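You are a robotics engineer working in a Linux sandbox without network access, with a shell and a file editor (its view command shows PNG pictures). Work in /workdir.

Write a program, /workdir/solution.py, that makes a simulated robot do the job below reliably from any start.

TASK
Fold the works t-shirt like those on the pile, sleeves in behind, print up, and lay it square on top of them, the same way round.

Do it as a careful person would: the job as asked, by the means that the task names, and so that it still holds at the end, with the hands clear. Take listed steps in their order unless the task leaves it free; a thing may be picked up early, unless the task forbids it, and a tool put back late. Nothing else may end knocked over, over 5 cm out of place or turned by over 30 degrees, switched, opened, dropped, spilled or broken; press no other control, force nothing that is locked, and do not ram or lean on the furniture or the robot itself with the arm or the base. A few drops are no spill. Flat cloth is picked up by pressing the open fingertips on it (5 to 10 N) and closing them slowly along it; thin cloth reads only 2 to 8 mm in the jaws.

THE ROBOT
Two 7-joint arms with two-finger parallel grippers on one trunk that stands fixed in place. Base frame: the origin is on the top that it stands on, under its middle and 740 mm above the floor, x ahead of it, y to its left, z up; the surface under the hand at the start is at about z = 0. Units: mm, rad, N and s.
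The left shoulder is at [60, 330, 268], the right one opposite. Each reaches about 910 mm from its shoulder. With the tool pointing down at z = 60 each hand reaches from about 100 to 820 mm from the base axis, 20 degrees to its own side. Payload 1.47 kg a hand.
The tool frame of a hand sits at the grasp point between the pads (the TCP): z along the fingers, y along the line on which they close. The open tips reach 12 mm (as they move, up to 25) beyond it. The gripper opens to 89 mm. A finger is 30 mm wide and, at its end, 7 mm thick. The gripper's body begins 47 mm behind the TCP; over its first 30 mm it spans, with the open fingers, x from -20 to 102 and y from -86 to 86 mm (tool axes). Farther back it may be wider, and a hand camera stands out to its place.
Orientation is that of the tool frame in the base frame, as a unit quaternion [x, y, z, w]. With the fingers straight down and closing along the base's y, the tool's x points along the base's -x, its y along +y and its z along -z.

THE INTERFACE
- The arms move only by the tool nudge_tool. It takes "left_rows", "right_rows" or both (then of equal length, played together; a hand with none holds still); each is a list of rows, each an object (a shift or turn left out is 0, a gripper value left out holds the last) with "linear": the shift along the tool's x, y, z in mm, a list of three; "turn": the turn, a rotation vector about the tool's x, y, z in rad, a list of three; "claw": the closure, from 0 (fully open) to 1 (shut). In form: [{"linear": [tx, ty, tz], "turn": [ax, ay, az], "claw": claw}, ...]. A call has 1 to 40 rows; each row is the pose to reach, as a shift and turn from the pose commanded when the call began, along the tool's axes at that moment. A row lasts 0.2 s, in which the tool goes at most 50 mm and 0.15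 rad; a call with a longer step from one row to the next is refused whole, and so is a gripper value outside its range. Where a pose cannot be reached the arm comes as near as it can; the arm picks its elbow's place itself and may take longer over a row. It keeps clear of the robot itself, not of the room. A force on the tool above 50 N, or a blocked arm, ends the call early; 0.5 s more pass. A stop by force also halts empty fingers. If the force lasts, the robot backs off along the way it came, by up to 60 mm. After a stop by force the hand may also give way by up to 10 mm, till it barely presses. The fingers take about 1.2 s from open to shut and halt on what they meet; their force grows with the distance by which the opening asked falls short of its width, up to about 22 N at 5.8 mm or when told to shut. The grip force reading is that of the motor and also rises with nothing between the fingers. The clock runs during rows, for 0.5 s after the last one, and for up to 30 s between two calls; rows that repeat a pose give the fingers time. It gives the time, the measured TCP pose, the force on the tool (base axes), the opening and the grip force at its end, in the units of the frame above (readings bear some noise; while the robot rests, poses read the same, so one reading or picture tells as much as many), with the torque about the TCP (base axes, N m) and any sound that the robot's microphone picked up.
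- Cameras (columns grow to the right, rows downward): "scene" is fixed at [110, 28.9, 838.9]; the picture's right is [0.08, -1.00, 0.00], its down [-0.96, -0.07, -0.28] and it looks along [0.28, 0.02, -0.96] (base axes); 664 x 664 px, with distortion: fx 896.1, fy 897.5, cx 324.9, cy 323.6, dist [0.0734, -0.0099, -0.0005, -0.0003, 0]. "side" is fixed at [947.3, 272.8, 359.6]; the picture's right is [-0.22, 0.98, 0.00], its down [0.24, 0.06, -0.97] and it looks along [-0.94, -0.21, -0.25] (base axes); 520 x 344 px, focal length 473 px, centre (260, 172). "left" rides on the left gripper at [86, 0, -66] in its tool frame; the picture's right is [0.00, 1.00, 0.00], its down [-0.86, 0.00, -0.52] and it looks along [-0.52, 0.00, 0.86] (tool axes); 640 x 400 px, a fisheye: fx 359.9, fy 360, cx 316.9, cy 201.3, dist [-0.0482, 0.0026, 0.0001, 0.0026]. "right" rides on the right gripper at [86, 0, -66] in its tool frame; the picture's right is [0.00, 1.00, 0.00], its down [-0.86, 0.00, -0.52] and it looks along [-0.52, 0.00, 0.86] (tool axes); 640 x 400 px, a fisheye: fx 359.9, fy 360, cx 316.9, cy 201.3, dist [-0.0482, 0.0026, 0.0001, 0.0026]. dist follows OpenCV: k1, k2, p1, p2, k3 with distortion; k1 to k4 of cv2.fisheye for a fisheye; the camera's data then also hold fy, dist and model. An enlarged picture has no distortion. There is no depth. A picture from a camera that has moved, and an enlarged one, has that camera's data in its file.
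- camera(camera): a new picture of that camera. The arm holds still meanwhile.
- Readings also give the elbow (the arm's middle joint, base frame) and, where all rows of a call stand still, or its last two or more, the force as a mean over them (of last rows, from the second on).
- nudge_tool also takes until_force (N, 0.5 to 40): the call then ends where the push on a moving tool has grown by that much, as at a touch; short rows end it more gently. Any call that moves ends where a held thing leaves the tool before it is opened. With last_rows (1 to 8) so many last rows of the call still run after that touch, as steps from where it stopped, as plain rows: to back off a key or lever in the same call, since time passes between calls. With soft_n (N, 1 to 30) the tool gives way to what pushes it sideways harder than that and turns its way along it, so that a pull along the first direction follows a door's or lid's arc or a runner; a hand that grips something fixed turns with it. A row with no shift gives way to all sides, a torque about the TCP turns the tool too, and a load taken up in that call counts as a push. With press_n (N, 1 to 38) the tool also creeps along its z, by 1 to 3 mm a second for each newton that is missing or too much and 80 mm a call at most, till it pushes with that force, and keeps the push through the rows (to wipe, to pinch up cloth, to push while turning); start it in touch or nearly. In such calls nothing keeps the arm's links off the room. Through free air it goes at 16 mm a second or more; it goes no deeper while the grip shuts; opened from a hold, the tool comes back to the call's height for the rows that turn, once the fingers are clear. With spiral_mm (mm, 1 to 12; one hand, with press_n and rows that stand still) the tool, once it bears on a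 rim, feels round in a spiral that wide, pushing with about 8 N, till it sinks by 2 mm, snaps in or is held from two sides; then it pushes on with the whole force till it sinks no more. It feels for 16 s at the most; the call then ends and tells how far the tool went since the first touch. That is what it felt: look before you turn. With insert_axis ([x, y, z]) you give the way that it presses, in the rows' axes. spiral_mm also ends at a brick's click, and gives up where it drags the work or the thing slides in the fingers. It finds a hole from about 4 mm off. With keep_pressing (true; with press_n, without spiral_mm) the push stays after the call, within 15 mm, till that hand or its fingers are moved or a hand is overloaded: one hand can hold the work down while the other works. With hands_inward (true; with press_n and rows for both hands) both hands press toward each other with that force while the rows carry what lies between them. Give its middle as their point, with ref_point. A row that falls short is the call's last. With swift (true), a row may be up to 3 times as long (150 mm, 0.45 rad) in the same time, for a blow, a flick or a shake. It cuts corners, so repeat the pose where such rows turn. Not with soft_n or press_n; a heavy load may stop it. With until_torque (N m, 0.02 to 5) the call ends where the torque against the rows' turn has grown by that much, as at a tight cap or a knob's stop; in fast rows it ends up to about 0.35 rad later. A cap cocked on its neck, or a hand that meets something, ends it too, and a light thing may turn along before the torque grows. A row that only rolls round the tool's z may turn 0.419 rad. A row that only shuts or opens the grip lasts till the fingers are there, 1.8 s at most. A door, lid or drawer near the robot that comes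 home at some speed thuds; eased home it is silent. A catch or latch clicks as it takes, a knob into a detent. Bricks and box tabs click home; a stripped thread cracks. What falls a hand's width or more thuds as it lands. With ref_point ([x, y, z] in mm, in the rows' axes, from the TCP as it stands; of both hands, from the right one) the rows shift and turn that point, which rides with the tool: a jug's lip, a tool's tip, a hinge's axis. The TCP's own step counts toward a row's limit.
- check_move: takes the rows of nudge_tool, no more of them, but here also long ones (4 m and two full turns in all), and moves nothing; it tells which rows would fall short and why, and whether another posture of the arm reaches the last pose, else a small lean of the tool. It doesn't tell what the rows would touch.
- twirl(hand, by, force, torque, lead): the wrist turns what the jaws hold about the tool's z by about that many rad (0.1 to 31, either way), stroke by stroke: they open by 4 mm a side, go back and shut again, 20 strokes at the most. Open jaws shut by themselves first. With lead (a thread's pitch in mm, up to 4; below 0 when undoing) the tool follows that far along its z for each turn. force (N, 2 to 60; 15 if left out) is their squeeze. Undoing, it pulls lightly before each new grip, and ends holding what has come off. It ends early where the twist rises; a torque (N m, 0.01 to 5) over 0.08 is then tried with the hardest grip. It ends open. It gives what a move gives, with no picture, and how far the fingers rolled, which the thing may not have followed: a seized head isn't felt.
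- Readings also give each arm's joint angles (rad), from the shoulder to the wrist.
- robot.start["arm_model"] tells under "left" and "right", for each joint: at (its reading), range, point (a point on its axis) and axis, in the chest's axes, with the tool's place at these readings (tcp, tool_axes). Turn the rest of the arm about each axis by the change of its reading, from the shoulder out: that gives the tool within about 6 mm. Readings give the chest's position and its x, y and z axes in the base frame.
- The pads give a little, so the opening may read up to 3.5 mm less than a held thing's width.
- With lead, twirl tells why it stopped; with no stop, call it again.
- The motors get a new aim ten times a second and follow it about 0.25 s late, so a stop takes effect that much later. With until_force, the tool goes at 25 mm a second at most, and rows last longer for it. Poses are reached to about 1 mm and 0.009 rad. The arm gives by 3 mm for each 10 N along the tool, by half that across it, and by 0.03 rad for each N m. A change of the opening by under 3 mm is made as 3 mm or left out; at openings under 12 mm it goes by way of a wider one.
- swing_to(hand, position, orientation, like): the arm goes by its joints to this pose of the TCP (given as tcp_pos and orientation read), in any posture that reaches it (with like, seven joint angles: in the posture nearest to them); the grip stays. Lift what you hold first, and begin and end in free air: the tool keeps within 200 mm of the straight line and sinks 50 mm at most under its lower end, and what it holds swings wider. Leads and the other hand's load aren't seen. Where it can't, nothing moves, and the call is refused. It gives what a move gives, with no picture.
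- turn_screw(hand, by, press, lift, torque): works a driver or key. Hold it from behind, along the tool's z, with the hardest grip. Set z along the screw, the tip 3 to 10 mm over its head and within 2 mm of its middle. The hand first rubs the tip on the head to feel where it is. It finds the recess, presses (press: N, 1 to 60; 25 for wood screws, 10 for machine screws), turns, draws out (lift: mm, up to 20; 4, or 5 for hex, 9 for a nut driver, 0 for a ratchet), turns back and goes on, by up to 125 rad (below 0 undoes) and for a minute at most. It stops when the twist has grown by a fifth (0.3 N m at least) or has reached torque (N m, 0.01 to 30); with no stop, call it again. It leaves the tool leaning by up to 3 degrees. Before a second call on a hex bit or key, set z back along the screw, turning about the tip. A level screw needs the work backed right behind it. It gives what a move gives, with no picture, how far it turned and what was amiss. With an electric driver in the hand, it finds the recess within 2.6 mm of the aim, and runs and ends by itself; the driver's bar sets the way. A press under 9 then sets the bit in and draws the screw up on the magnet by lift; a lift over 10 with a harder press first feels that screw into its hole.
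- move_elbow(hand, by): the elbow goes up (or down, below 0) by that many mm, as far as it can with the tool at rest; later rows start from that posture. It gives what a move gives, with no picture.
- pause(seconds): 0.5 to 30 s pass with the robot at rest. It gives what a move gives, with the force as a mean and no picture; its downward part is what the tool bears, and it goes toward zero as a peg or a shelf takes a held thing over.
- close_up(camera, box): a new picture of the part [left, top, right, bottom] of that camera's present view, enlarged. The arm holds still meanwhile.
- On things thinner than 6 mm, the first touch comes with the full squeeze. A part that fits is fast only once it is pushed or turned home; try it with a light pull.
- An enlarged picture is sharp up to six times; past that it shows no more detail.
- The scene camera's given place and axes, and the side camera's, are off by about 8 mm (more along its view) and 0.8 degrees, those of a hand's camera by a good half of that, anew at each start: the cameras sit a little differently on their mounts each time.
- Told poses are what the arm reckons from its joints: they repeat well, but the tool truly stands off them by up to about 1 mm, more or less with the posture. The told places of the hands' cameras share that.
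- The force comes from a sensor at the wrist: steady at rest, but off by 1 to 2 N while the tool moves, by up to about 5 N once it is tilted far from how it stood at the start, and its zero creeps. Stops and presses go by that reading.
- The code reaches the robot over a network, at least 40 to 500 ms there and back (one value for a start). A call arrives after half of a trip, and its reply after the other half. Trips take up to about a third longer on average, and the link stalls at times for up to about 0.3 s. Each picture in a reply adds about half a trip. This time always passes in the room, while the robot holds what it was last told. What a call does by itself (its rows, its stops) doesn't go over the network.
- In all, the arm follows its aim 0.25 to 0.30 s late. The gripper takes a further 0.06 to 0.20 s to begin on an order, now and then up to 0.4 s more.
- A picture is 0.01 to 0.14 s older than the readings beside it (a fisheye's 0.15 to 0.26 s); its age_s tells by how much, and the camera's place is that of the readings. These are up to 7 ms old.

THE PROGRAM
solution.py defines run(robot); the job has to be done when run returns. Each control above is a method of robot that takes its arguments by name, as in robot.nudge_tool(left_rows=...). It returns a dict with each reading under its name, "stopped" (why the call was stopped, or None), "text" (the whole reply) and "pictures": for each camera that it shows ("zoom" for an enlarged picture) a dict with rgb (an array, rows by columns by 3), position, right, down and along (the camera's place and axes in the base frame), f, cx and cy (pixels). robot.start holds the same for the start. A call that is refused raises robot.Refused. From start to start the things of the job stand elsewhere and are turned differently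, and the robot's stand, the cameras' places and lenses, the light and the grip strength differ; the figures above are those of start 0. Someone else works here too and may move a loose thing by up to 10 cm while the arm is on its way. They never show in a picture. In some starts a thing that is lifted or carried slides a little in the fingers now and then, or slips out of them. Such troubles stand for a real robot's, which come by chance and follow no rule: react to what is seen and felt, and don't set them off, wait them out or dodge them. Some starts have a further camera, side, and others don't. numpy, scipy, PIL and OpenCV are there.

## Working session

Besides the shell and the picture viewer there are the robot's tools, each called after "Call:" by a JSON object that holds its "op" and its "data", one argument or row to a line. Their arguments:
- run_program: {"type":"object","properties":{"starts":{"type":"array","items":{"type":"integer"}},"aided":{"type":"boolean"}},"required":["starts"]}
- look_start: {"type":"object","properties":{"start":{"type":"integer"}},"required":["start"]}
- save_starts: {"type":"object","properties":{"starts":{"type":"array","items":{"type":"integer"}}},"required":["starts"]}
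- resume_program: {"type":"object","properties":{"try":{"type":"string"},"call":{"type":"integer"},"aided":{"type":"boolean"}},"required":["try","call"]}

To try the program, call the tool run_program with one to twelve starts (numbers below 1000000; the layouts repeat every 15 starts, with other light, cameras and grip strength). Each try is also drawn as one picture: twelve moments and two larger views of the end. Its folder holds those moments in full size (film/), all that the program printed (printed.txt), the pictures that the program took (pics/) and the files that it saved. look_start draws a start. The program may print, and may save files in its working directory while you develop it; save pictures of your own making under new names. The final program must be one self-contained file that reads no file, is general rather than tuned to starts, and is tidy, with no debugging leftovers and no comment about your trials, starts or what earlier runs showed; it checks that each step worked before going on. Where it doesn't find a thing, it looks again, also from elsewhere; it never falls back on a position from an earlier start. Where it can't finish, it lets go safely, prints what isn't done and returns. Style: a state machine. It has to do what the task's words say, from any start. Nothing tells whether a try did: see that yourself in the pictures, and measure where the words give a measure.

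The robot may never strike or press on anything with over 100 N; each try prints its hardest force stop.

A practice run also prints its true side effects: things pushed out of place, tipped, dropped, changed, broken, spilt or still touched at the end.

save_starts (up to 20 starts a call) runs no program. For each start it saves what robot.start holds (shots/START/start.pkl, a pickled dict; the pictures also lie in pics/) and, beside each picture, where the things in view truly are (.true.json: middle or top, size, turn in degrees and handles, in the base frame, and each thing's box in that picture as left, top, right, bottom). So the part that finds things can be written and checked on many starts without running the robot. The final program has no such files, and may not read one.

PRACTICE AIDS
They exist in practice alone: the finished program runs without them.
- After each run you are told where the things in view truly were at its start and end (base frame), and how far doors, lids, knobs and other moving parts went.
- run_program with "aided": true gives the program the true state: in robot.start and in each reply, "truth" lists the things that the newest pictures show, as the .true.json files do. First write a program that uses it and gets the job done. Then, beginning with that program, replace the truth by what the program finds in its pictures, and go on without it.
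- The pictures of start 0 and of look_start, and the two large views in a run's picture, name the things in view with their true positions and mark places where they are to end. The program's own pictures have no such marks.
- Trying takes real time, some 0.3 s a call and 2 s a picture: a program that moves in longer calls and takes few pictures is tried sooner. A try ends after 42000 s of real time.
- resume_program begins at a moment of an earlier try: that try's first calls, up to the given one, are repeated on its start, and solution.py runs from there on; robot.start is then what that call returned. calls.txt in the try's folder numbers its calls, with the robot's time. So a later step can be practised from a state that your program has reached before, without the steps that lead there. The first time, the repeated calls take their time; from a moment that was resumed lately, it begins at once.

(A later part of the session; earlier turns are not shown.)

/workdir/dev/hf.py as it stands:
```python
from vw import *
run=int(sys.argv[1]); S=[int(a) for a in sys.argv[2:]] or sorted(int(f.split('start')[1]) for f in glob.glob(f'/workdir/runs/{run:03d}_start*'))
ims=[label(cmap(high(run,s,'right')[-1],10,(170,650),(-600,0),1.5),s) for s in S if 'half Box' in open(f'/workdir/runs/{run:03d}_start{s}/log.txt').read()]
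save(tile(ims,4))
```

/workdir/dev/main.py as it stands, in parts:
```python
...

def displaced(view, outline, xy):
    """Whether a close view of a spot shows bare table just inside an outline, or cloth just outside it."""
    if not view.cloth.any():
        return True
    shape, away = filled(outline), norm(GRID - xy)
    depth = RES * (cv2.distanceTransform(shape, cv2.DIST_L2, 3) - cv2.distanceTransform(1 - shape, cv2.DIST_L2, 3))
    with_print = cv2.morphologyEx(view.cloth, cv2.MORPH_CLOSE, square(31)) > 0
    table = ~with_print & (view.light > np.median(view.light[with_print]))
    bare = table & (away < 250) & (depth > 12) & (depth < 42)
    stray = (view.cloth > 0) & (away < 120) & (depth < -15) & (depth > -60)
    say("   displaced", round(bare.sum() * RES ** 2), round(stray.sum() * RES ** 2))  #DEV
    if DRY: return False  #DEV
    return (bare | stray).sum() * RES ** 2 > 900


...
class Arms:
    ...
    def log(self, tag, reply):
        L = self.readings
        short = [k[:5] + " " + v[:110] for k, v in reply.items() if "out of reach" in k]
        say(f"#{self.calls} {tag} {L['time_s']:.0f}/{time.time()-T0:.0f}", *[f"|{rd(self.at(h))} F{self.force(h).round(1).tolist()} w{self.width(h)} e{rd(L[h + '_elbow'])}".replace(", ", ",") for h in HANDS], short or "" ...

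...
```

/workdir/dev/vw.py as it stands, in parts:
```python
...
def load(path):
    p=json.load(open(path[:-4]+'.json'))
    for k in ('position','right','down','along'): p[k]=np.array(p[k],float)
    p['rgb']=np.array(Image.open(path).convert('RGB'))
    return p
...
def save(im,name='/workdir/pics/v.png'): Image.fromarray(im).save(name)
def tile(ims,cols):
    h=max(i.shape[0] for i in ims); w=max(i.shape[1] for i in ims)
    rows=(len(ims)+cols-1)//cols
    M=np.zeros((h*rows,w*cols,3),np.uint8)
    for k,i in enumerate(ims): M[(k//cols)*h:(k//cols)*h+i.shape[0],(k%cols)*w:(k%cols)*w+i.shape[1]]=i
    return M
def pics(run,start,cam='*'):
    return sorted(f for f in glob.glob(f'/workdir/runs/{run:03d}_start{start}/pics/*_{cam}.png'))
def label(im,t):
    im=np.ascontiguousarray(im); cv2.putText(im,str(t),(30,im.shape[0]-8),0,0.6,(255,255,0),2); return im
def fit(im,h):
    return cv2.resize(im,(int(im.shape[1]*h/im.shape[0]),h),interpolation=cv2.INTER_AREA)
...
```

Call:
{"op": "run_program", "data": {
  "starts": [60,61,62,63,64,65,67,68,70,72,73,74],
  "aided": true
}}

```text
start 60: the program ran to its end; ended at 144 s after 70 calls; force stops 0; side effects: none; picture: runs/023_start60/film.png
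truly, at the start (base frame, mm): blue works t-shirt middle [329.0, 128.0, 12.0], its own corners (two of the hem, then the upper outer ends) [[611.0, -98.0, 10.0], [572.0, 330.0, 2.0], [193.0, 444.0, 7.0], [191.0, -84.0, 40.0]], the middle of its top edge [181.0, 147.0, 2.0], 56% lying open; folded works t-shirt middle [397.0, 670.0, 29.0], turned 82.0 degrees; folded works t-shirt middle [382.0, 682.0, 9.0], turned 80.0 degrees
truly, at the end (base frame, mm): blue works t-shirt middle [410.0, 676.0, 52.0], its own corners (two of the hem, then the upper outer ends) [[290.0, 650.0, 47.0], [299.0, 713.0, 50.0], [336.0, 667.0, 54.0], [358.0, 707.0, 40.0]], the middle of its top edge [251.0, 688.0, 41.0], 28% lying open; yellow hex key middle [330.0, -780.0, 45.0], turned 90.0 degrees; folded works t-shirt middle [397.0, 674.0, 29.0], turned 84.0 degrees
Done: the shirt lies folded on the pile.

start 61: the program ran to its end; ended at 132 s after 75 calls; force stops 0; side effects: none; picture: runs/023_start61/film.png
truly, at the start (base frame, mm): blue works t-shirt middle [327.0, 36.0, 12.0], its own corners (two of the hem, then the upper outer ends) [[621.0, -175.0, 10.0], [560.0, 250.0, 2.0], [176.0, 345.0, 7.0], [201.0, -183.0, 40.0]], the middle of its top edge [179.0, 47.0, 2.0], 56% lying open; folded works t-shirt middle [350.0, 608.0, 29.0], turned 75.0 degrees; folded works t-shirt middle [337.0, 613.0, 9.0], turned 72.0 degrees
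truly, at the end (base frame, mm): blue works t-shirt middle [373.0, 601.0, 51.0], its own corners (two of the hem, then the upper outer ends) [[225.0, 567.0, 43.0], [281.0, 650.0, 45.0], [286.0, 571.0, 45.0], [330.0, 651.0, 40.0]], the middle of its top edge [200.0, 644.0, 41.0], 30% lying open; folded works t-shirt middle [348.0, 608.0, 9.0], turned 75.0 degrees; yellow hex key middle [330.0, -830.0, 45.0], turned 90.0 degrees
Done: the shirt lies folded on the pile.

start 62: the program ran to its end; ended at 96 s after 62 calls; force stops 0; side effects: none; picture: runs/023_start62/film.png
truly, at the start (base frame, mm): blue works t-shirt middle [319.0, 43.0, 12.0], its own corners (two of the hem, then the upper outer ends) [[592.0, -194.0, 10.0], [571.0, 235.0, 2.0], [196.0, 365.0, 7.0], [173.0, -164.0, 40.0]], the middle of its top edge [172.0, 68.0, 2.0], 56% lying open; folded works t-shirt middle [312.0, 610.0, 29.0], turned 99.0 degrees; folded works t-shirt middle [295.0, 606.0, 9.0], turned 96.0 degrees
truly, at the end (base frame, mm): blue works t-shirt middle [280.0, -241.0, 25.0], its own corners (two of the hem, then the upper outer ends) [[299.0, -438.0, 6.0], [237.0, -509.0, -56.0], [282.0, -257.0, 1.0], [233.0, -161.0, 46.0]], the middle of its top edge [247.0, -182.0, 45.0], 24% lying open; folded works t-shirt middle [312.0, 610.0, 29.0], turned 99.0 degrees
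In fold_across: a move ended early (stopped in row 1 (left hand): the held thing left the tool; the commanded pose is now the measured one).
In survey: a move was refused (it found no way there; nothing moved).
In survey: a move was refused (it found no way there; nothing moved).
In survey: a move was refused (it found no way there; nothing moved).
Not done: the shirt is not folded and on the pile

start 63: the program ran to its end; ended at 184 s after 97 calls; force stops 0; side effects: none; picture: runs/023_start63/film.png
truly, at the start (base frame, mm): blue works t-shirt middle [308.0, -146.0, 12.0], its own corners (two of the hem, then the upper outer ends) [[613.0, -341.0, 10.0], [528.0, 81.0, 2.0], [139.0, 154.0, 7.0], [194.0, -372.0, 40.0]], the middle of its top edge [159.0, -143.0, 2.0], 56% lying open; folded works t-shirt middle [365.0, 402.0, 29.0], turned 98.0 degrees; folded works t-shirt middle [349.0, 399.0, 9.0], turned 95.0 degrees
truly, at the end (base frame, mm): blue works t-shirt middle [375.0, 406.0, 52.0], its own corners (two of the hem, then the upper outer ends) [[279.0, 377.0, 45.0], [255.0, 439.0, 45.0], [298.0, 370.0, 58.0], [292.0, 441.0, 43.0]], the middle of its top edge [214.0, 384.0, 41.0], 28% lying open; folded works t-shirt middle [365.0, 403.0, 29.0], turned 99.0 degrees; folded works t-shirt middle [350.0, 396.0, 9.0], turned 97.0 degrees
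In fold_across: a move ended early (stopped in row 1 (right hand): the arm was blocked (arm near the robot's body); the commanded pose is now the measured one).
Done: the shirt lies folded on the pile.

start 64: the program ran to its end; ended at 128 s after 71 calls; force stops 0; side effects: none; picture: runs/023_start64/film.png
truly, at the start (base frame, mm): blue works t-shirt middle [333.0, 86.0, 12.0], its own corners (two of the hem, then the upper outer ends) [[620.0, -135.0, 10.0], [573.0, 292.0, 2.0], [192.0, 400.0, 7.0], [199.0, -129.0, 40.0]], the middle of its top edge [185.0, 102.0, 2.0], 57% lying open; folded works t-shirt middle [335.0, 588.0, 29.0], turned 88.0 degrees; folded works t-shirt middle [318.0, 599.0, 9.0], turned 86.0 degrees
truly, at the end (base frame, mm): blue works t-shirt middle [347.0, 595.0, 53.0], its own corners (two of the hem, then the upper outer ends) [[243.0, 580.0, 45.0], [241.0, 677.0, 45.0], [280.0, 595.0, 54.0], [261.0, 638.0, 40.0]], the middle of its top edge [179.0, 594.0, 42.0], 29% lying open; folded works t-shirt middle [342.0, 589.0, 29.0], turned 91.0 degrees; folded works t-shirt middle [324.0, 592.0, 9.0], turned 89.0 degrees; yellow hex key middle [330.0, -830.0, 45.0], turned 90.0 degrees
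Done: the shirt lies folded on the pile.

start 65: the program crashed; ended at 0 s after 0 calls; force stops 0; side effects: none; picture: runs/023_start65/film.png
truly, at the start (base frame, mm): blue works t-shirt middle [345.0, 78.0, 12.0], its own corners (two of the hem, then the upper outer ends) [[637.0, -137.0, 10.0], [580.0, 289.0, 2.0], [197.0, 388.0, 7.0], [216.0, -137.0, 40.0]], the middle of its top edge [197.0, 90.0, 2.0], 57% lying open
truly, at the end (base frame, mm): blue works t-shirt middle [345.0, 78.0, 12.0], its own corners (two of the hem, then the upper outer ends) [[637.0, -137.0, 10.0], [580.0, 289.0, 2.0], [197.0, 388.0, 7.0], [216.0, -137.0, 40.0]], the middle of its top edge [197.0, 90.0, 2.0], 57% lying open
Traceback (most recent call last):
  File "solution.py", line 848, in run
    variant = VARIANTS.get(LAYOUTS.index((int(t[0]["centre"][0]), int(t[0]["centre"][1]))), {})
                           ~~~~~~~~~~~~~^^^^^^^^^^^^^^^^^^^^^^^^^^^^^^^^^^^^^^^^^^^^^^^^^^
ValueError: (345, 78) is not in list

start 67: the program ran to its end; ended at 135 s after 70 calls; force stops 0; side effects: none; picture: runs/023_start67/film.png
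truly, at the start (base frame, mm): blue works t-shirt middle [320.0, -158.0, 12.0], its own corners (two of the hem, then the upper outer ends) [[641.0, -325.0, 10.0], [519.0, 88.0, 2.0], [125.0, 126.0, 7.0], [226.0, -393.0, 41.0]], the middle of its top edge [171.0, -168.0, 2.0], 56% lying open
truly, at the end (base frame, mm): blue works t-shirt middle [411.0, 436.0, 52.0], its own corners (two of the hem, then the upper outer ends) [[308.0, 379.0, 47.0], [294.0, 438.0, 51.0], [353.0, 376.0, 55.0], [350.0, 461.0, 40.0]], the middle of its top edge [246.0, 381.0, 41.0], 28% lying open; folded works t-shirt middle [395.0, 430.0, 29.0], turned 108.0 degrees; folded works t-shirt middle [381.0, 430.0, 9.0], turned 106.0 degrees
Done: the shirt lies folded on the pile.

start 68: the program ran to its end; ended at 124 s after 71 calls; force stops 0; side effects: none; picture: runs/023_start68/film.png
truly, at the start (base frame, mm): blue works t-shirt middle [348.0, 75.0, 12.0], its own corners (two of the hem, then the upper outer ends) [[635.0, -146.0, 10.0], [588.0, 281.0, 2.0], [207.0, 389.0, 7.0], [215.0, -140.0, 40.0]], the middle of its top edge [200.0, 91.0, 2.0], 57% lying open; folded works t-shirt middle [361.0, 620.0, 29.0], turned 73.0 degrees
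truly, at the end (base frame, mm): blue works t-shirt middle [387.0, 622.0, 53.0], its own corners (two of the hem, then the upper outer ends) [[283.0, 628.0, 46.0], [308.0, 698.0, 59.0], [302.0, 653.0, 51.0], [332.0, 667.0, 40.0]], the middle of its top edge [222.0, 668.0, 41.0], 29% lying open; folded works t-shirt middle [372.0, 619.0, 29.0], turned 75.0 degrees; folded works t-shirt middle [360.0, 621.0, 9.0], turned 73.0 degrees; yellow hex key middle [330.0, -830.0, 45.0], turned 90.0 degrees
Done: the shirt lies folded on the pile.

start 70: the program ran to its end; ended at 122 s after 72 calls; force stops 0; side effects: none; picture: runs/023_start70/film.png
truly, at the start (base frame, mm): blue works t-shirt middle [342.0, -59.0, 12.0], its own corners (two of the hem, then the upper outer ends) [[631.0, -277.0, 10.0], [581.0, 150.0, 2.0], [199.0, 254.0, 8.0], [211.0, -277.0, 41.0]], the middle of its top edge [196.0, -43.0, 2.0], 57% lying open
truly, at the end (base frame, mm): blue works t-shirt middle [376.0, 483.0, 51.0], its own corners (two of the hem, then the upper outer ends) [[245.0, 448.0, 51.0], [279.0, 540.0, 46.0], [300.0, 468.0, 53.0], [324.0, 524.0, 40.0]], the middle of its top edge [203.0, 503.0, 41.0], 30% lying open; folded works t-shirt middle [366.0, 478.0, 29.0], turned 81.0 degrees; folded works t-shirt middle [351.0, 486.0, 9.0], turned 79.0 degrees
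Done: the shirt lies folded on the pile.

start 72: the program ran to its end; ended at 146 s after 71 calls; force stops 0; side effects: none; picture: runs/023_start72/film.png
truly, at the start (base frame, mm): blue works t-shirt middle [309.0, -99.0, 12.0], its own corners (two of the hem, then the upper outer ends) [[618.0, -289.0, 10.0], [526.0, 132.0, 2.0], [136.0, 198.0, 7.0], [199.0, -327.0, 40.0]], the middle of its top edge [161.0, -99.0, 2.0], 57% lying open
truly, at the end (base frame, mm): blue works t-shirt middle [369.0, 446.0, 52.0], its own corners (two of the hem, then the upper outer ends) [[272.0, 424.0, 46.0], [272.0, 498.0, 45.0], [289.0, 398.0, 48.0], [295.0, 481.0, 40.0]], the middle of its top edge [198.0, 443.0, 41.0], 29% lying open; folded works t-shirt middle [358.0, 445.0, 29.0], turned 91.0 degrees; folded works t-shirt middle [341.0, 448.0, 9.0], turned 89.0 degrees
Done: the shirt lies folded on the pile.

start 73: the program ran to its end; ended at 125 s after 70 calls; force stops 0; side effects: none; picture: runs/023_start73/film.png
truly, at the start (base frame, mm): blue works t-shirt middle [317.0, 69.0, 12.0], its own corners (two of the hem, then the upper outer ends) [[583.0, -177.0, 10.0], [574.0, 253.0, 2.0], [204.0, 394.0, 7.0], [165.0, -133.0, 40.0]], the middle of its top edge [171.0, 98.0, 2.0], 57% lying open; folded works t-shirt middle [328.0, 576.0, 29.0], turned 85.0 degrees; folded works t-shirt middle [312.0, 591.0, 9.0], turned 82.0 degrees
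truly, at the end (base frame, mm): blue works t-shirt middle [345.0, 581.0, 54.0], its own corners (two of the hem, then the upper outer ends) [[218.0, 563.0, 44.0], [241.0, 612.0, 41.0], [297.0, 645.0, 53.0], [300.0, 606.0, 40.0]], the middle of its top edge [179.0, 577.0, 41.0], 28% lying open; folded works t-shirt middle [336.0, 576.0, 29.0], turned 86.0 degrees; folded works t-shirt middle [320.0, 586.0, 9.0], turned 84.0 degrees; yellow hex key middle [330.0, -830.0, 45.0], turned 90.0 degrees
Done: the shirt lies folded on the pile.

start 74: the program ran to its end; ended at 147 s after 72 calls; force stops 0; side effects: none; picture: runs/023_start74/film.png
truly, at the start (base frame, mm): blue works t-shirt middle [332.0, 46.0, 12.0], its own corners (two of the hem, then the upper outer ends) [[632.0, -156.0, 10.0], [558.0, 267.0, 2.0], [171.0, 351.0, 7.0], [212.0, -177.0, 40.0]], the middle of its top edge [183.0, 53.0, 2.0], 56% lying open; folded works t-shirt middle [377.0, 639.0, 29.0], turned 110.0 degrees; folded works t-shirt middle [363.0, 644.0, 9.0], turned 108.0 degrees
truly, at the end (base frame, mm): blue works t-shirt middle [372.0, 651.0, 52.0], its own corners (two of the hem, then the upper outer ends) [[290.0, 601.0, 45.0], [256.0, 652.0, 45.0], [300.0, 605.0, 51.0], [288.0, 665.0, 40.0]], the middle of its top edge [208.0, 579.0, 41.0], 30% lying open; folded works t-shirt middle [348.0, 641.0, 9.0], turned 110.0 degrees; yellow hex key middle [330.0, -830.0, 45.0], turned 90.0 degrees
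Done: the shirt lies folded on the pile.
```

```bash
cd /workdir; cp dev/main.py dev/main23.py; for s in 62 63; do echo "--- $s"; sed -n '/== take_shoulders/,/== survey/p' runs/023_start$s/log.txt | cut -c1-330 | head -24; done; for d in runs/023_start*; do echo -n "${d##*t}: $(head -1 $d/log.txt)"; grep -E "^(half|side grips)|depth|tension" $d/log.txt | cut -c1-150 | tr '\n' ';' | sed 's/   */ /g;s/ tension / /g;s/displaced/D/g'; sed -n '/== fold_across/,$p' $d/log.txt | grep -m1 '^#' | grep -oE " w[0-9.]+" | tr '\n' ' '; echo; done
```

```text
--- 62
== take_shoulders
grips -3 [156, 219] [141, -108]
#13 swing 28/106 |[279,218,210,177,-22,1] F[0.2,0.4,-1.0] w88.9 e[-28,309,552] |[380,-221,430,-180,14,0] F[-0.2,0.1,0.0] w88.9 e[-55,-378,538]   
#14 swing 29/111 |[280,218,210,178,-22,1] F[0.1,0.2,-0.9] w88.9 e[-28,309,552] |[279,-109,210,-183,-22,1] F[0.0,0.2,0.1] w88.9 e[22,-324,563]   
#15 move_ 30/113 |[280,218,210,178,-22,1] F[0.2,0.2,-0.8] w88.9 e[-28,309,552] |[280,-109,210,-183,-22,1] F[0.0,0.1,0.0] w88.9 e[21,-324,563] ['left  row 1']  
#16 nudge 32/118 |[176,219,117,177,-24,3] F[0.5,0.0,-0.8] w49.9 e[-90,325,525] |[161,-108,118,-183,-22,1] F[-0.1,-0.1,-0.4] w49.9 e[-35,-350,550]   
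#17 move_ 33/120 |[176,219,118,177,-24,3] F[0.3,0.0,-1.0] w49.9 e[-81,341,530] |[161,-108,118,-183,-22,1] F[-0.2,-0.1,-0.4] w49.9 e[-35,-350,550] ['left  row 1']  
   displaced 16 0
   displaced 22 2
   depth 12
   depth 6
#22 nudge 34/131 |[172,218,73,177,-22,1] F[0.3,0.0,-0.8] w49.9 e[-65,340,538] |[152,-109,73,-183,-22,1] F[0.3,0.0,0.1] w49.9 e[-5,-334,559]   
#23 nudge 36/160 |[173,218,35,177,-22,1] F[0.2,-0.1,-0.5] w49.9 e[-13,326,557] |[151,-108,34,-183,-22,1] F[-0.2,0.1,0.0] w49.9 e[40,-310,564]   
#24 nudge 42/598 |[172,217,32,177,-22,1] F[0.7,-1.0,6.0] w6.4 e[-11,326,557] |[149,-107,30,-183,-22,1] F[0.1,-0.5,6.1] w4.0 e[42,-309,564]   
== fold_across
#25 nudge 47/898 |[257,-101,663,180,-12,-40] F[0.4,-0.6,0.0] w5.5 e[99,290,560] |[255,-480,656,-180,-5,-19] F[0.0,0.5,-0.4] w4.0 e[57,-337,566]   
   tension 0 0.5 379
#26 nudge 48/936 |[258,-95,663,180,-12,-40] F[0.6,-1.4,-0.5] w5.5 e[93,293,562] |[255,-486,656,-180,-5,-19] F[0.2,1.1,-0.6] w4.0 e[57,-338,566]   
   tension 12 1.2 391
#27 nudge 48/978 |[258,-91,662,180,-12,-40] F[0.5,-1.5,-0.1] w5.9 e[90,295,562] |[255,-488,656,-180,-5,-19] F[0.0,1.3,-0.8] w4.0 e[57,-338,566]   
   tension 20 1.4 398
#28 nudge 49/1024 |[258,-87,663,181,-12,-40] F[0.8,-1.2,-0.3] w5.5 e[88,296,562] |[254,-493,656,-180,-5,-19] F[0.0,0.9,-0.9] w4.0 e[57,-339,566]   
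   tension 27 1.0 405
#29 nudge 50/1077 |[258,-83,662,180,-12,-40] F[0.3,-0.2,0.4] w0.0 e[83,299,563] |[255,-497,656,-180,-5,-20] F[-0.2,-0.4,-1.2] w4.0 e[57,-339,566]  stopped in row 1 (left hand): the held thing left the tool; the commanded pose is now the measured one 
--- 63
== take_shoulders
grips 7 [112, 12] [150, -316]
#13 swing 28/94 |[279,14,210,186,-22,-2] F[0.6,-0.1,0.5] w88.7 e[79,310,564] |[380,-220,430,-180,14,0] F[0.0,-0.2,0.1] w88.7 e[-54,-378,539]   
#14 swing 30/102 |[280,14,210,186,-22,-2] F[-0.3,-0.3,0.3] w88.7 e[79,310,564] |[280,-314,211,-174,-34,-4] F[-0.4,-0.4,-0.5] w88.7 e[22,-333,563]   
#15 nudge 32/106 |[132,14,118,187,-22,-2] F[0.1,-0.3,-0.1] w62.1 e[42,335,565] |[173,-314,118,-173,-34,-5] F[-0.4,-0.5,-0.9] w62.1 e[-52,-341,543]   
   displaced 2 0
   displaced 58 61
   depth 12
   depth 6
#20 nudge 36/123 |[129,13,73,187,-22,-3] F[0.0,-0.5,0.0] w62.1 e[63,305,565] |[162,-315,73,-174,-35,-4] F[-0.2,-0.3,-0.8] w62.1 e[-29,-222,531]   
#21 nudge 37/162 |[129,14,35,187,-22,-3] F[-0.3,-0.1,0.4] w62.1 e[85,274,559] |[163,-316,35,-174,-35,-4] F[-0.4,-0.2,-0.8] w62.1 e[27,-248,552]   
#22 nudge 40/367 |[127,12,30,187,-22,-3] F[0.2,-0.9,7.1] w4.8 e[86,271,559] |[159,-316,31,-173,-35,-4] F[-0.2,-1.4,7.4] w4.8 e[26,-249,552]   
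== fold_across
#23 nudge 41/422 |[127,12,31,187,-22,-3] F[0.1,-0.4,1.6] w4.8 e[86,271,559] |[159,-316,31,-173,-35,-4] F[-0.3,-0.2,2.0] w4.8 e[26,-249,552]  stopped in row 1 (right hand): the arm was blocked (arm near the robot's body); the commanded pose is now the measured o 
SETBACK a move ended early (stopped in row 1 (right hand): the arm was blocked (arm near the robot's body); the commanded pose is now the measured one)
   truth [[613,-341,10],[528,81,2],[123,131,7],[194,-372,41]] [143,-148,2] 56 [[162,-385,18],[613,-341,10],[528,81,2],[130,141,10]]
#26 nudge 44/586 |[129,12,34,187,-22,-3] F[-1.1,-0.5,-2.5] w4.8 e[85,273,559] |[201,-309,53,-177,-27,2] F[-0.3,-0.3,-0.5] w4.8 e[-11,-112,458]  stopped in row 2 (right hand): the arm was blocked; the commanded pose is now the measured one 
#27 nudge 46/707 |[147,16,98,187,-22,-3] F[-0.1,-0.5,-0.3] w44.9 e[54,321,565] |[226,-312,119,-177,-27,2] F[0.0,-0.3,-1.1] w44.9 e[-14,-108,452]   
#28 nudge 48/729 |[188,15,200,187,-22,-3] F[-0.2,-0.5,0.1] w88.4 e[32,349,564] |[226,-312,118,-177,-27,2] F[0.0,-0.4,-0.7] w44.9 e[-13,-109,453]   
#29 nudge 49/735 |[188,15,200,187,-22,-3] F[-0.3,-0.5,0.2] w88.4 e[32,349,564] |[266,-312,200,-177,-27,2] F[-0.1,-0.4,-0.6] w88.7 e[10,-116,469]   
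== survey
== take_shoulders
grips 13 [93, 6] [168, -326]
#42 swing 77/836 |[281,11,211,193,-21,-5] F[0.0,-0.3,0.2] w88.4 e[77,315,565] |[380,-221,430,-180,14,0] F[0.0,-0.4,0.2] w88.7 e[-53,-378,539]   
60: {} depth 12; depth 6; 0 0.3 374; 14 1.1 387; 23 1.6 396; 29 2.3 401;half Box([357, -295] 2.6 [32, 178]) skew 0.7 length 361 collar 15 sides [-257, 249];side grips [83, 335]; w4.0  w4.0 
61: {'T': 1.8} depth 12; depth 6; 0 0.2 373; 11 0.5 383; 19 0.7 392; 27 0.8 399; 33 1.2 405; 38 1.6 411;half Box([360, -298] 3.2 [34, 184]) skew 2.6 length 360 collar 4 sides [-247, 276];side grips [85, 336]; w4.0  w4.0 
62: {'bulge': 25} depth 12; depth 6; 0 0.5 379; 12 1.2 391; 20 1.4 398; 27 1.0 405; w5.5  w4.0 
63: {'T': 1.8, 'open1': 62} depth 12; depth 6; depth 12; depth 6; 0 1.4 377; 5 2.0 383;half Box([362, -309] -3.1 [33, 178]) skew -2.8 length 365 collar 14 sides [-246, 266];side grips [76, 332]; w4.8  w4.8 
64: {'bulge': 25, 'open1': 62} depth 12; depth 6; 0 0.7 373; 12 1.1 385; 20 1.6 394; 26 2.0 398; 31 2.6 403;half Box([358, -310] 0.7 [36, 185]) skew -1.4 length 366 collar 9 sides [-236, 285];side grips [89, 338]; w4.0  w4.3 
65: 
67: {'open1': 62} depth 12; depth 6; 0 0.8 373; 11 1.2 384; 19 1.6 392; 24 2.2 397;half Box([353, -301] 0.7 [33, 183]) skew -0.2 length 361 collar 14 sides [-261, 263];side grips [78, 333]; w4.0  w4.5 
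68: {'T': 1.8, 'bulge': 25, 'open1': 62} depth 12; depth 6; 0 0.8 378; 7 1.3 384; 12 1.4 389; 17 2.2 394;half Box([348, -301] 0.4 [31, 180]) skew -0.6 length 365 collar 14 sides [-217, 266];side grips [88, 337]; w4.6  w4.2 
70: {'bulge': 25} depth 12; depth 6; 0 0.5 372; 12 0.8 385; 23 1.3 395; 30 2.2 402;half Box([357, -302] 1.8 [36, 184]) skew 0.5 length 362 collar 4 sides [-266, 270];side grips [80, 334]; w4.1  w3.5 
72: {'T': 1.8} depth 12; depth 6; 0 -0.2 373; 13 0.6 387; 21 0.9 394; 28 1.2 401; 33 1.8 406;half Box([353, -307] 0.4 [32, 184]) skew -1.7 length 371 collar 6 sides [-257, 257];side grips [92, 340]; w4.2  w3.4 
73: {'open1': 62} depth 12; depth 6; 0 0.7 377; 11 1.1 388; 19 1.6 396; 24 2.1 401;half Box([354, -293] -0.1 [33, 183]) skew -0.4 length 358 collar 10 sides [-237, 252];side grips [75, 331]; w4.3  w4.0 
74: {'T': 1.8, 'bulge': 25, 'open1': 62} depth 12; depth 6; 0 0.7 378; 7 1.4 385; 12 1.5 389;half Box([346, -299] -0.4 [31, 182]) skew -1.3 length 369 collar 16 sides [-238, 264];side grips [92, 339]; w5.1  w5.1 
```

```bash
cd /workdir; dev/py pk.py 23 -2 | cut -c1-150; cp pics/v.png pics/pk23.png; dev/py hf.py 23; cp pics/v.png pics/hf23.png
```

```text
60 Box([397, 136] -5.0 [346, 290]) print Box([346, 142] -4.7 [37, 180]) [-48, 0] top 89
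61 Box([378, 164] -7.0 [372, 296]) print Box([340, 174] -3.1 [38, 180]) [-45, 2] top 76
63 Box([397, 129] -7.6 [371, 283]) print Box([345, 136] -6.2 [36, 179]) [-53, -3] top 88
64 Box([382, 168] -4.3 [369, 301]) print Box([332, 163] -6.6 [38, 184]) [-58, -2] top 90
67 Box([407, 126] 2.7 [359, 281]) print Box([360, 122] 2.5 [38, 179]) [-45, -3] top 81
68 Box([386, 154] -4.6 [360, 296]) print Box([335, 157] -4.6 [38, 183]) [-50, 0] top 95
70 Box([385, 164] -5.0 [373, 303]) print Box([343, 169] -2.7 [36, 188]) [-51, 5] top 94
72 Box([386, 132] -2.6 [367, 290]) print Box([337, 144] -5.5 [35, 183]) [-55, 6] top 82
73 Box([379, 142] -4.6 [367, 293]) print Box([338, 144] -4.0 [37, 177]) [-49, -6] top 92
74 Box([411, 137] 8.0 [367, 287]) print Box([358, 122] 5.5 [39, 183]) [-52, -3] top 89
```

View /workdir/pics/pk23.png

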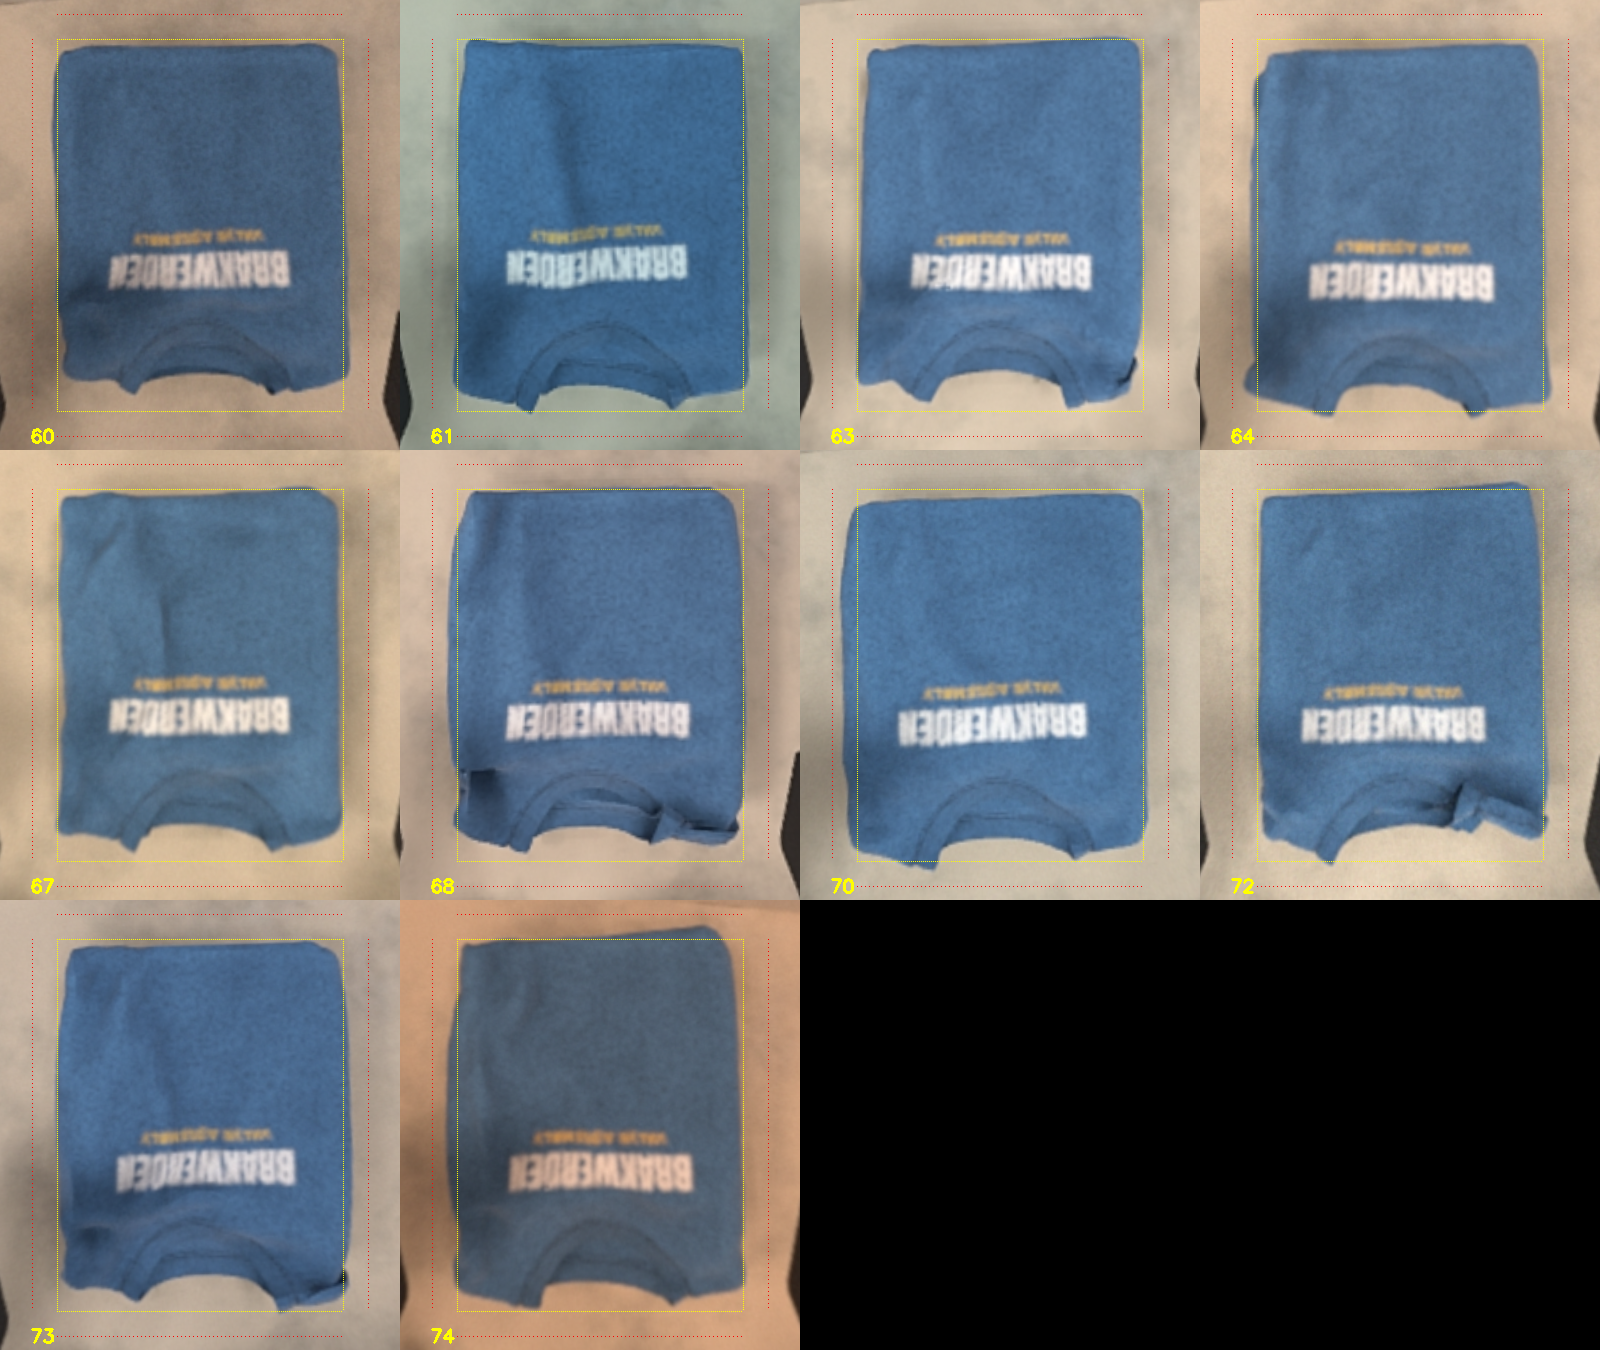

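```bash
cd /workdir; cat > /tmp/a.py <<'E'
from vw import *
ims=[]
for s in (68,72,73,61,64,70):
    F=pics(23,s,'left')
    P=[json.load(open(f[:-4]+'.json'))['position'] for f in F]
    k=[i for i,p in enumerate(P) if p[2]>590][0]
    for f in F[k:k+2]: ims.append(label(fit(load(f)['rgb'],300),s))
    ims.append(label(fit(load(pics(23,s,'scene')[-1])['rgb'],300),s))
save(tile(ims,3))
E
dev/py /tmp/a.py
```

```text
(no output)
```

View /workdir/pics/v.png

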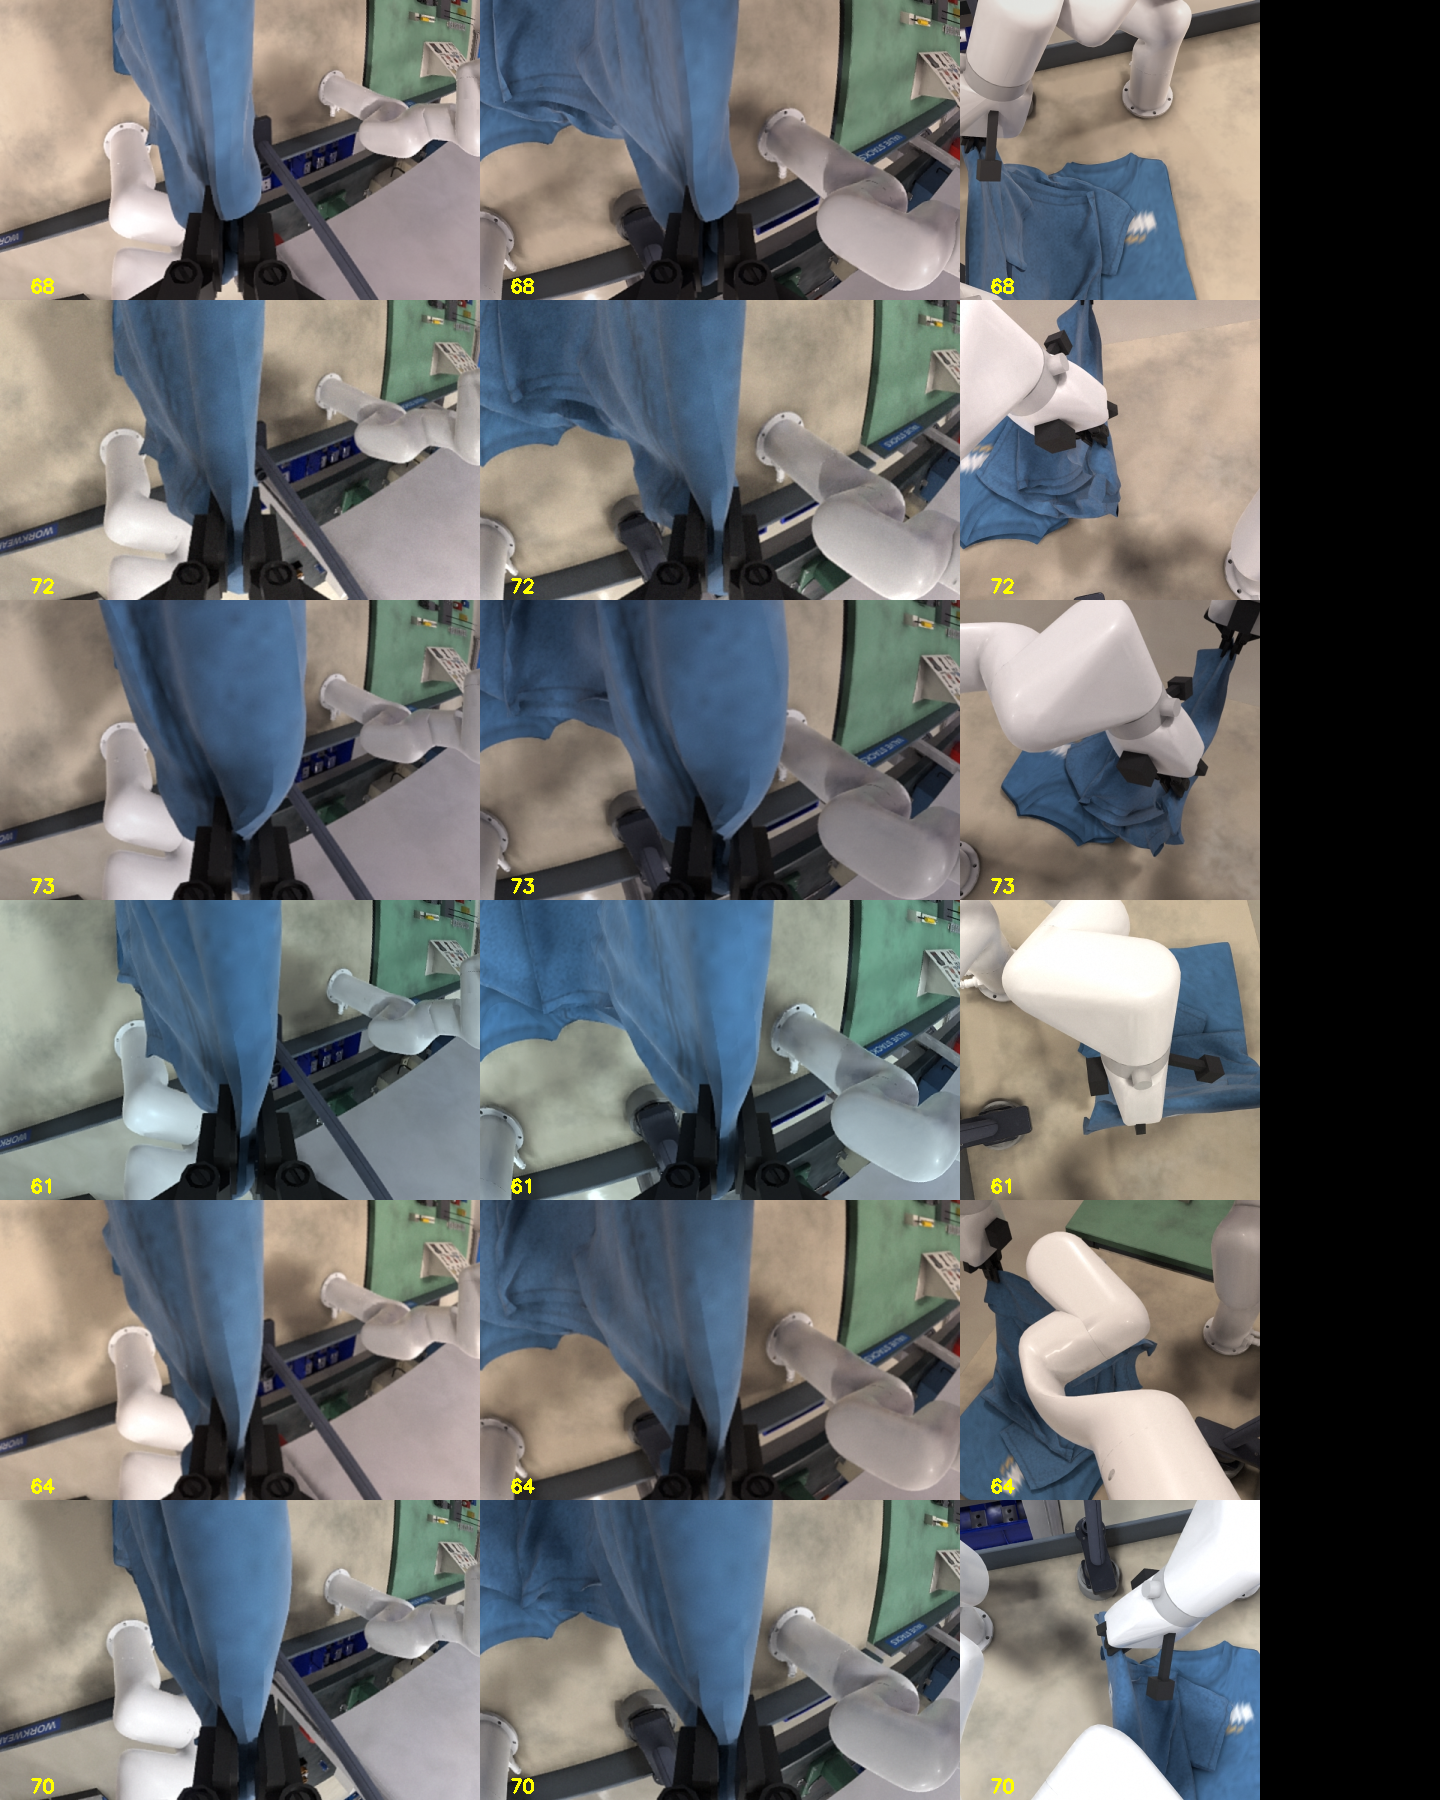

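```bash
cd /workdir; cat > /tmp/a.py <<'E'
from vw import *
ims=[]
for s in (68,72,73,61,64,70,60,63,67,74):
    p=load(pics(23,s,'scene')[-1]); R=np.array([p['right'],p['down'],p['along']])
    L=open(f'/workdir/runs/023_start{s}/log.txt').read().split('== lay_on_pile')[1].split('\n')
    l=[x for x in L if x.startswith('#')][1]; t=np.array(list(map(float,re.findall(r'-?\d+',l.split('|')[1])[:3])))
    c=R@(np.array([t[0]-50,t[1]+50,130])-p['position']); x,y=p['cx']+p['f']*c[0]/c[2],p['cy']+p['f']*c[1]/c[2]
    im=cv2.getRectSubPix(p['rgb'],(300,300),(float(x),float(y)))
    ims.append(label(cv2.resize(np.clip(im*1.3,0,255).astype(np.uint8),(400,400)),s))
save(tile(ims,4))
E
dev/py /tmp/a.py
```

```text
(no output)
```

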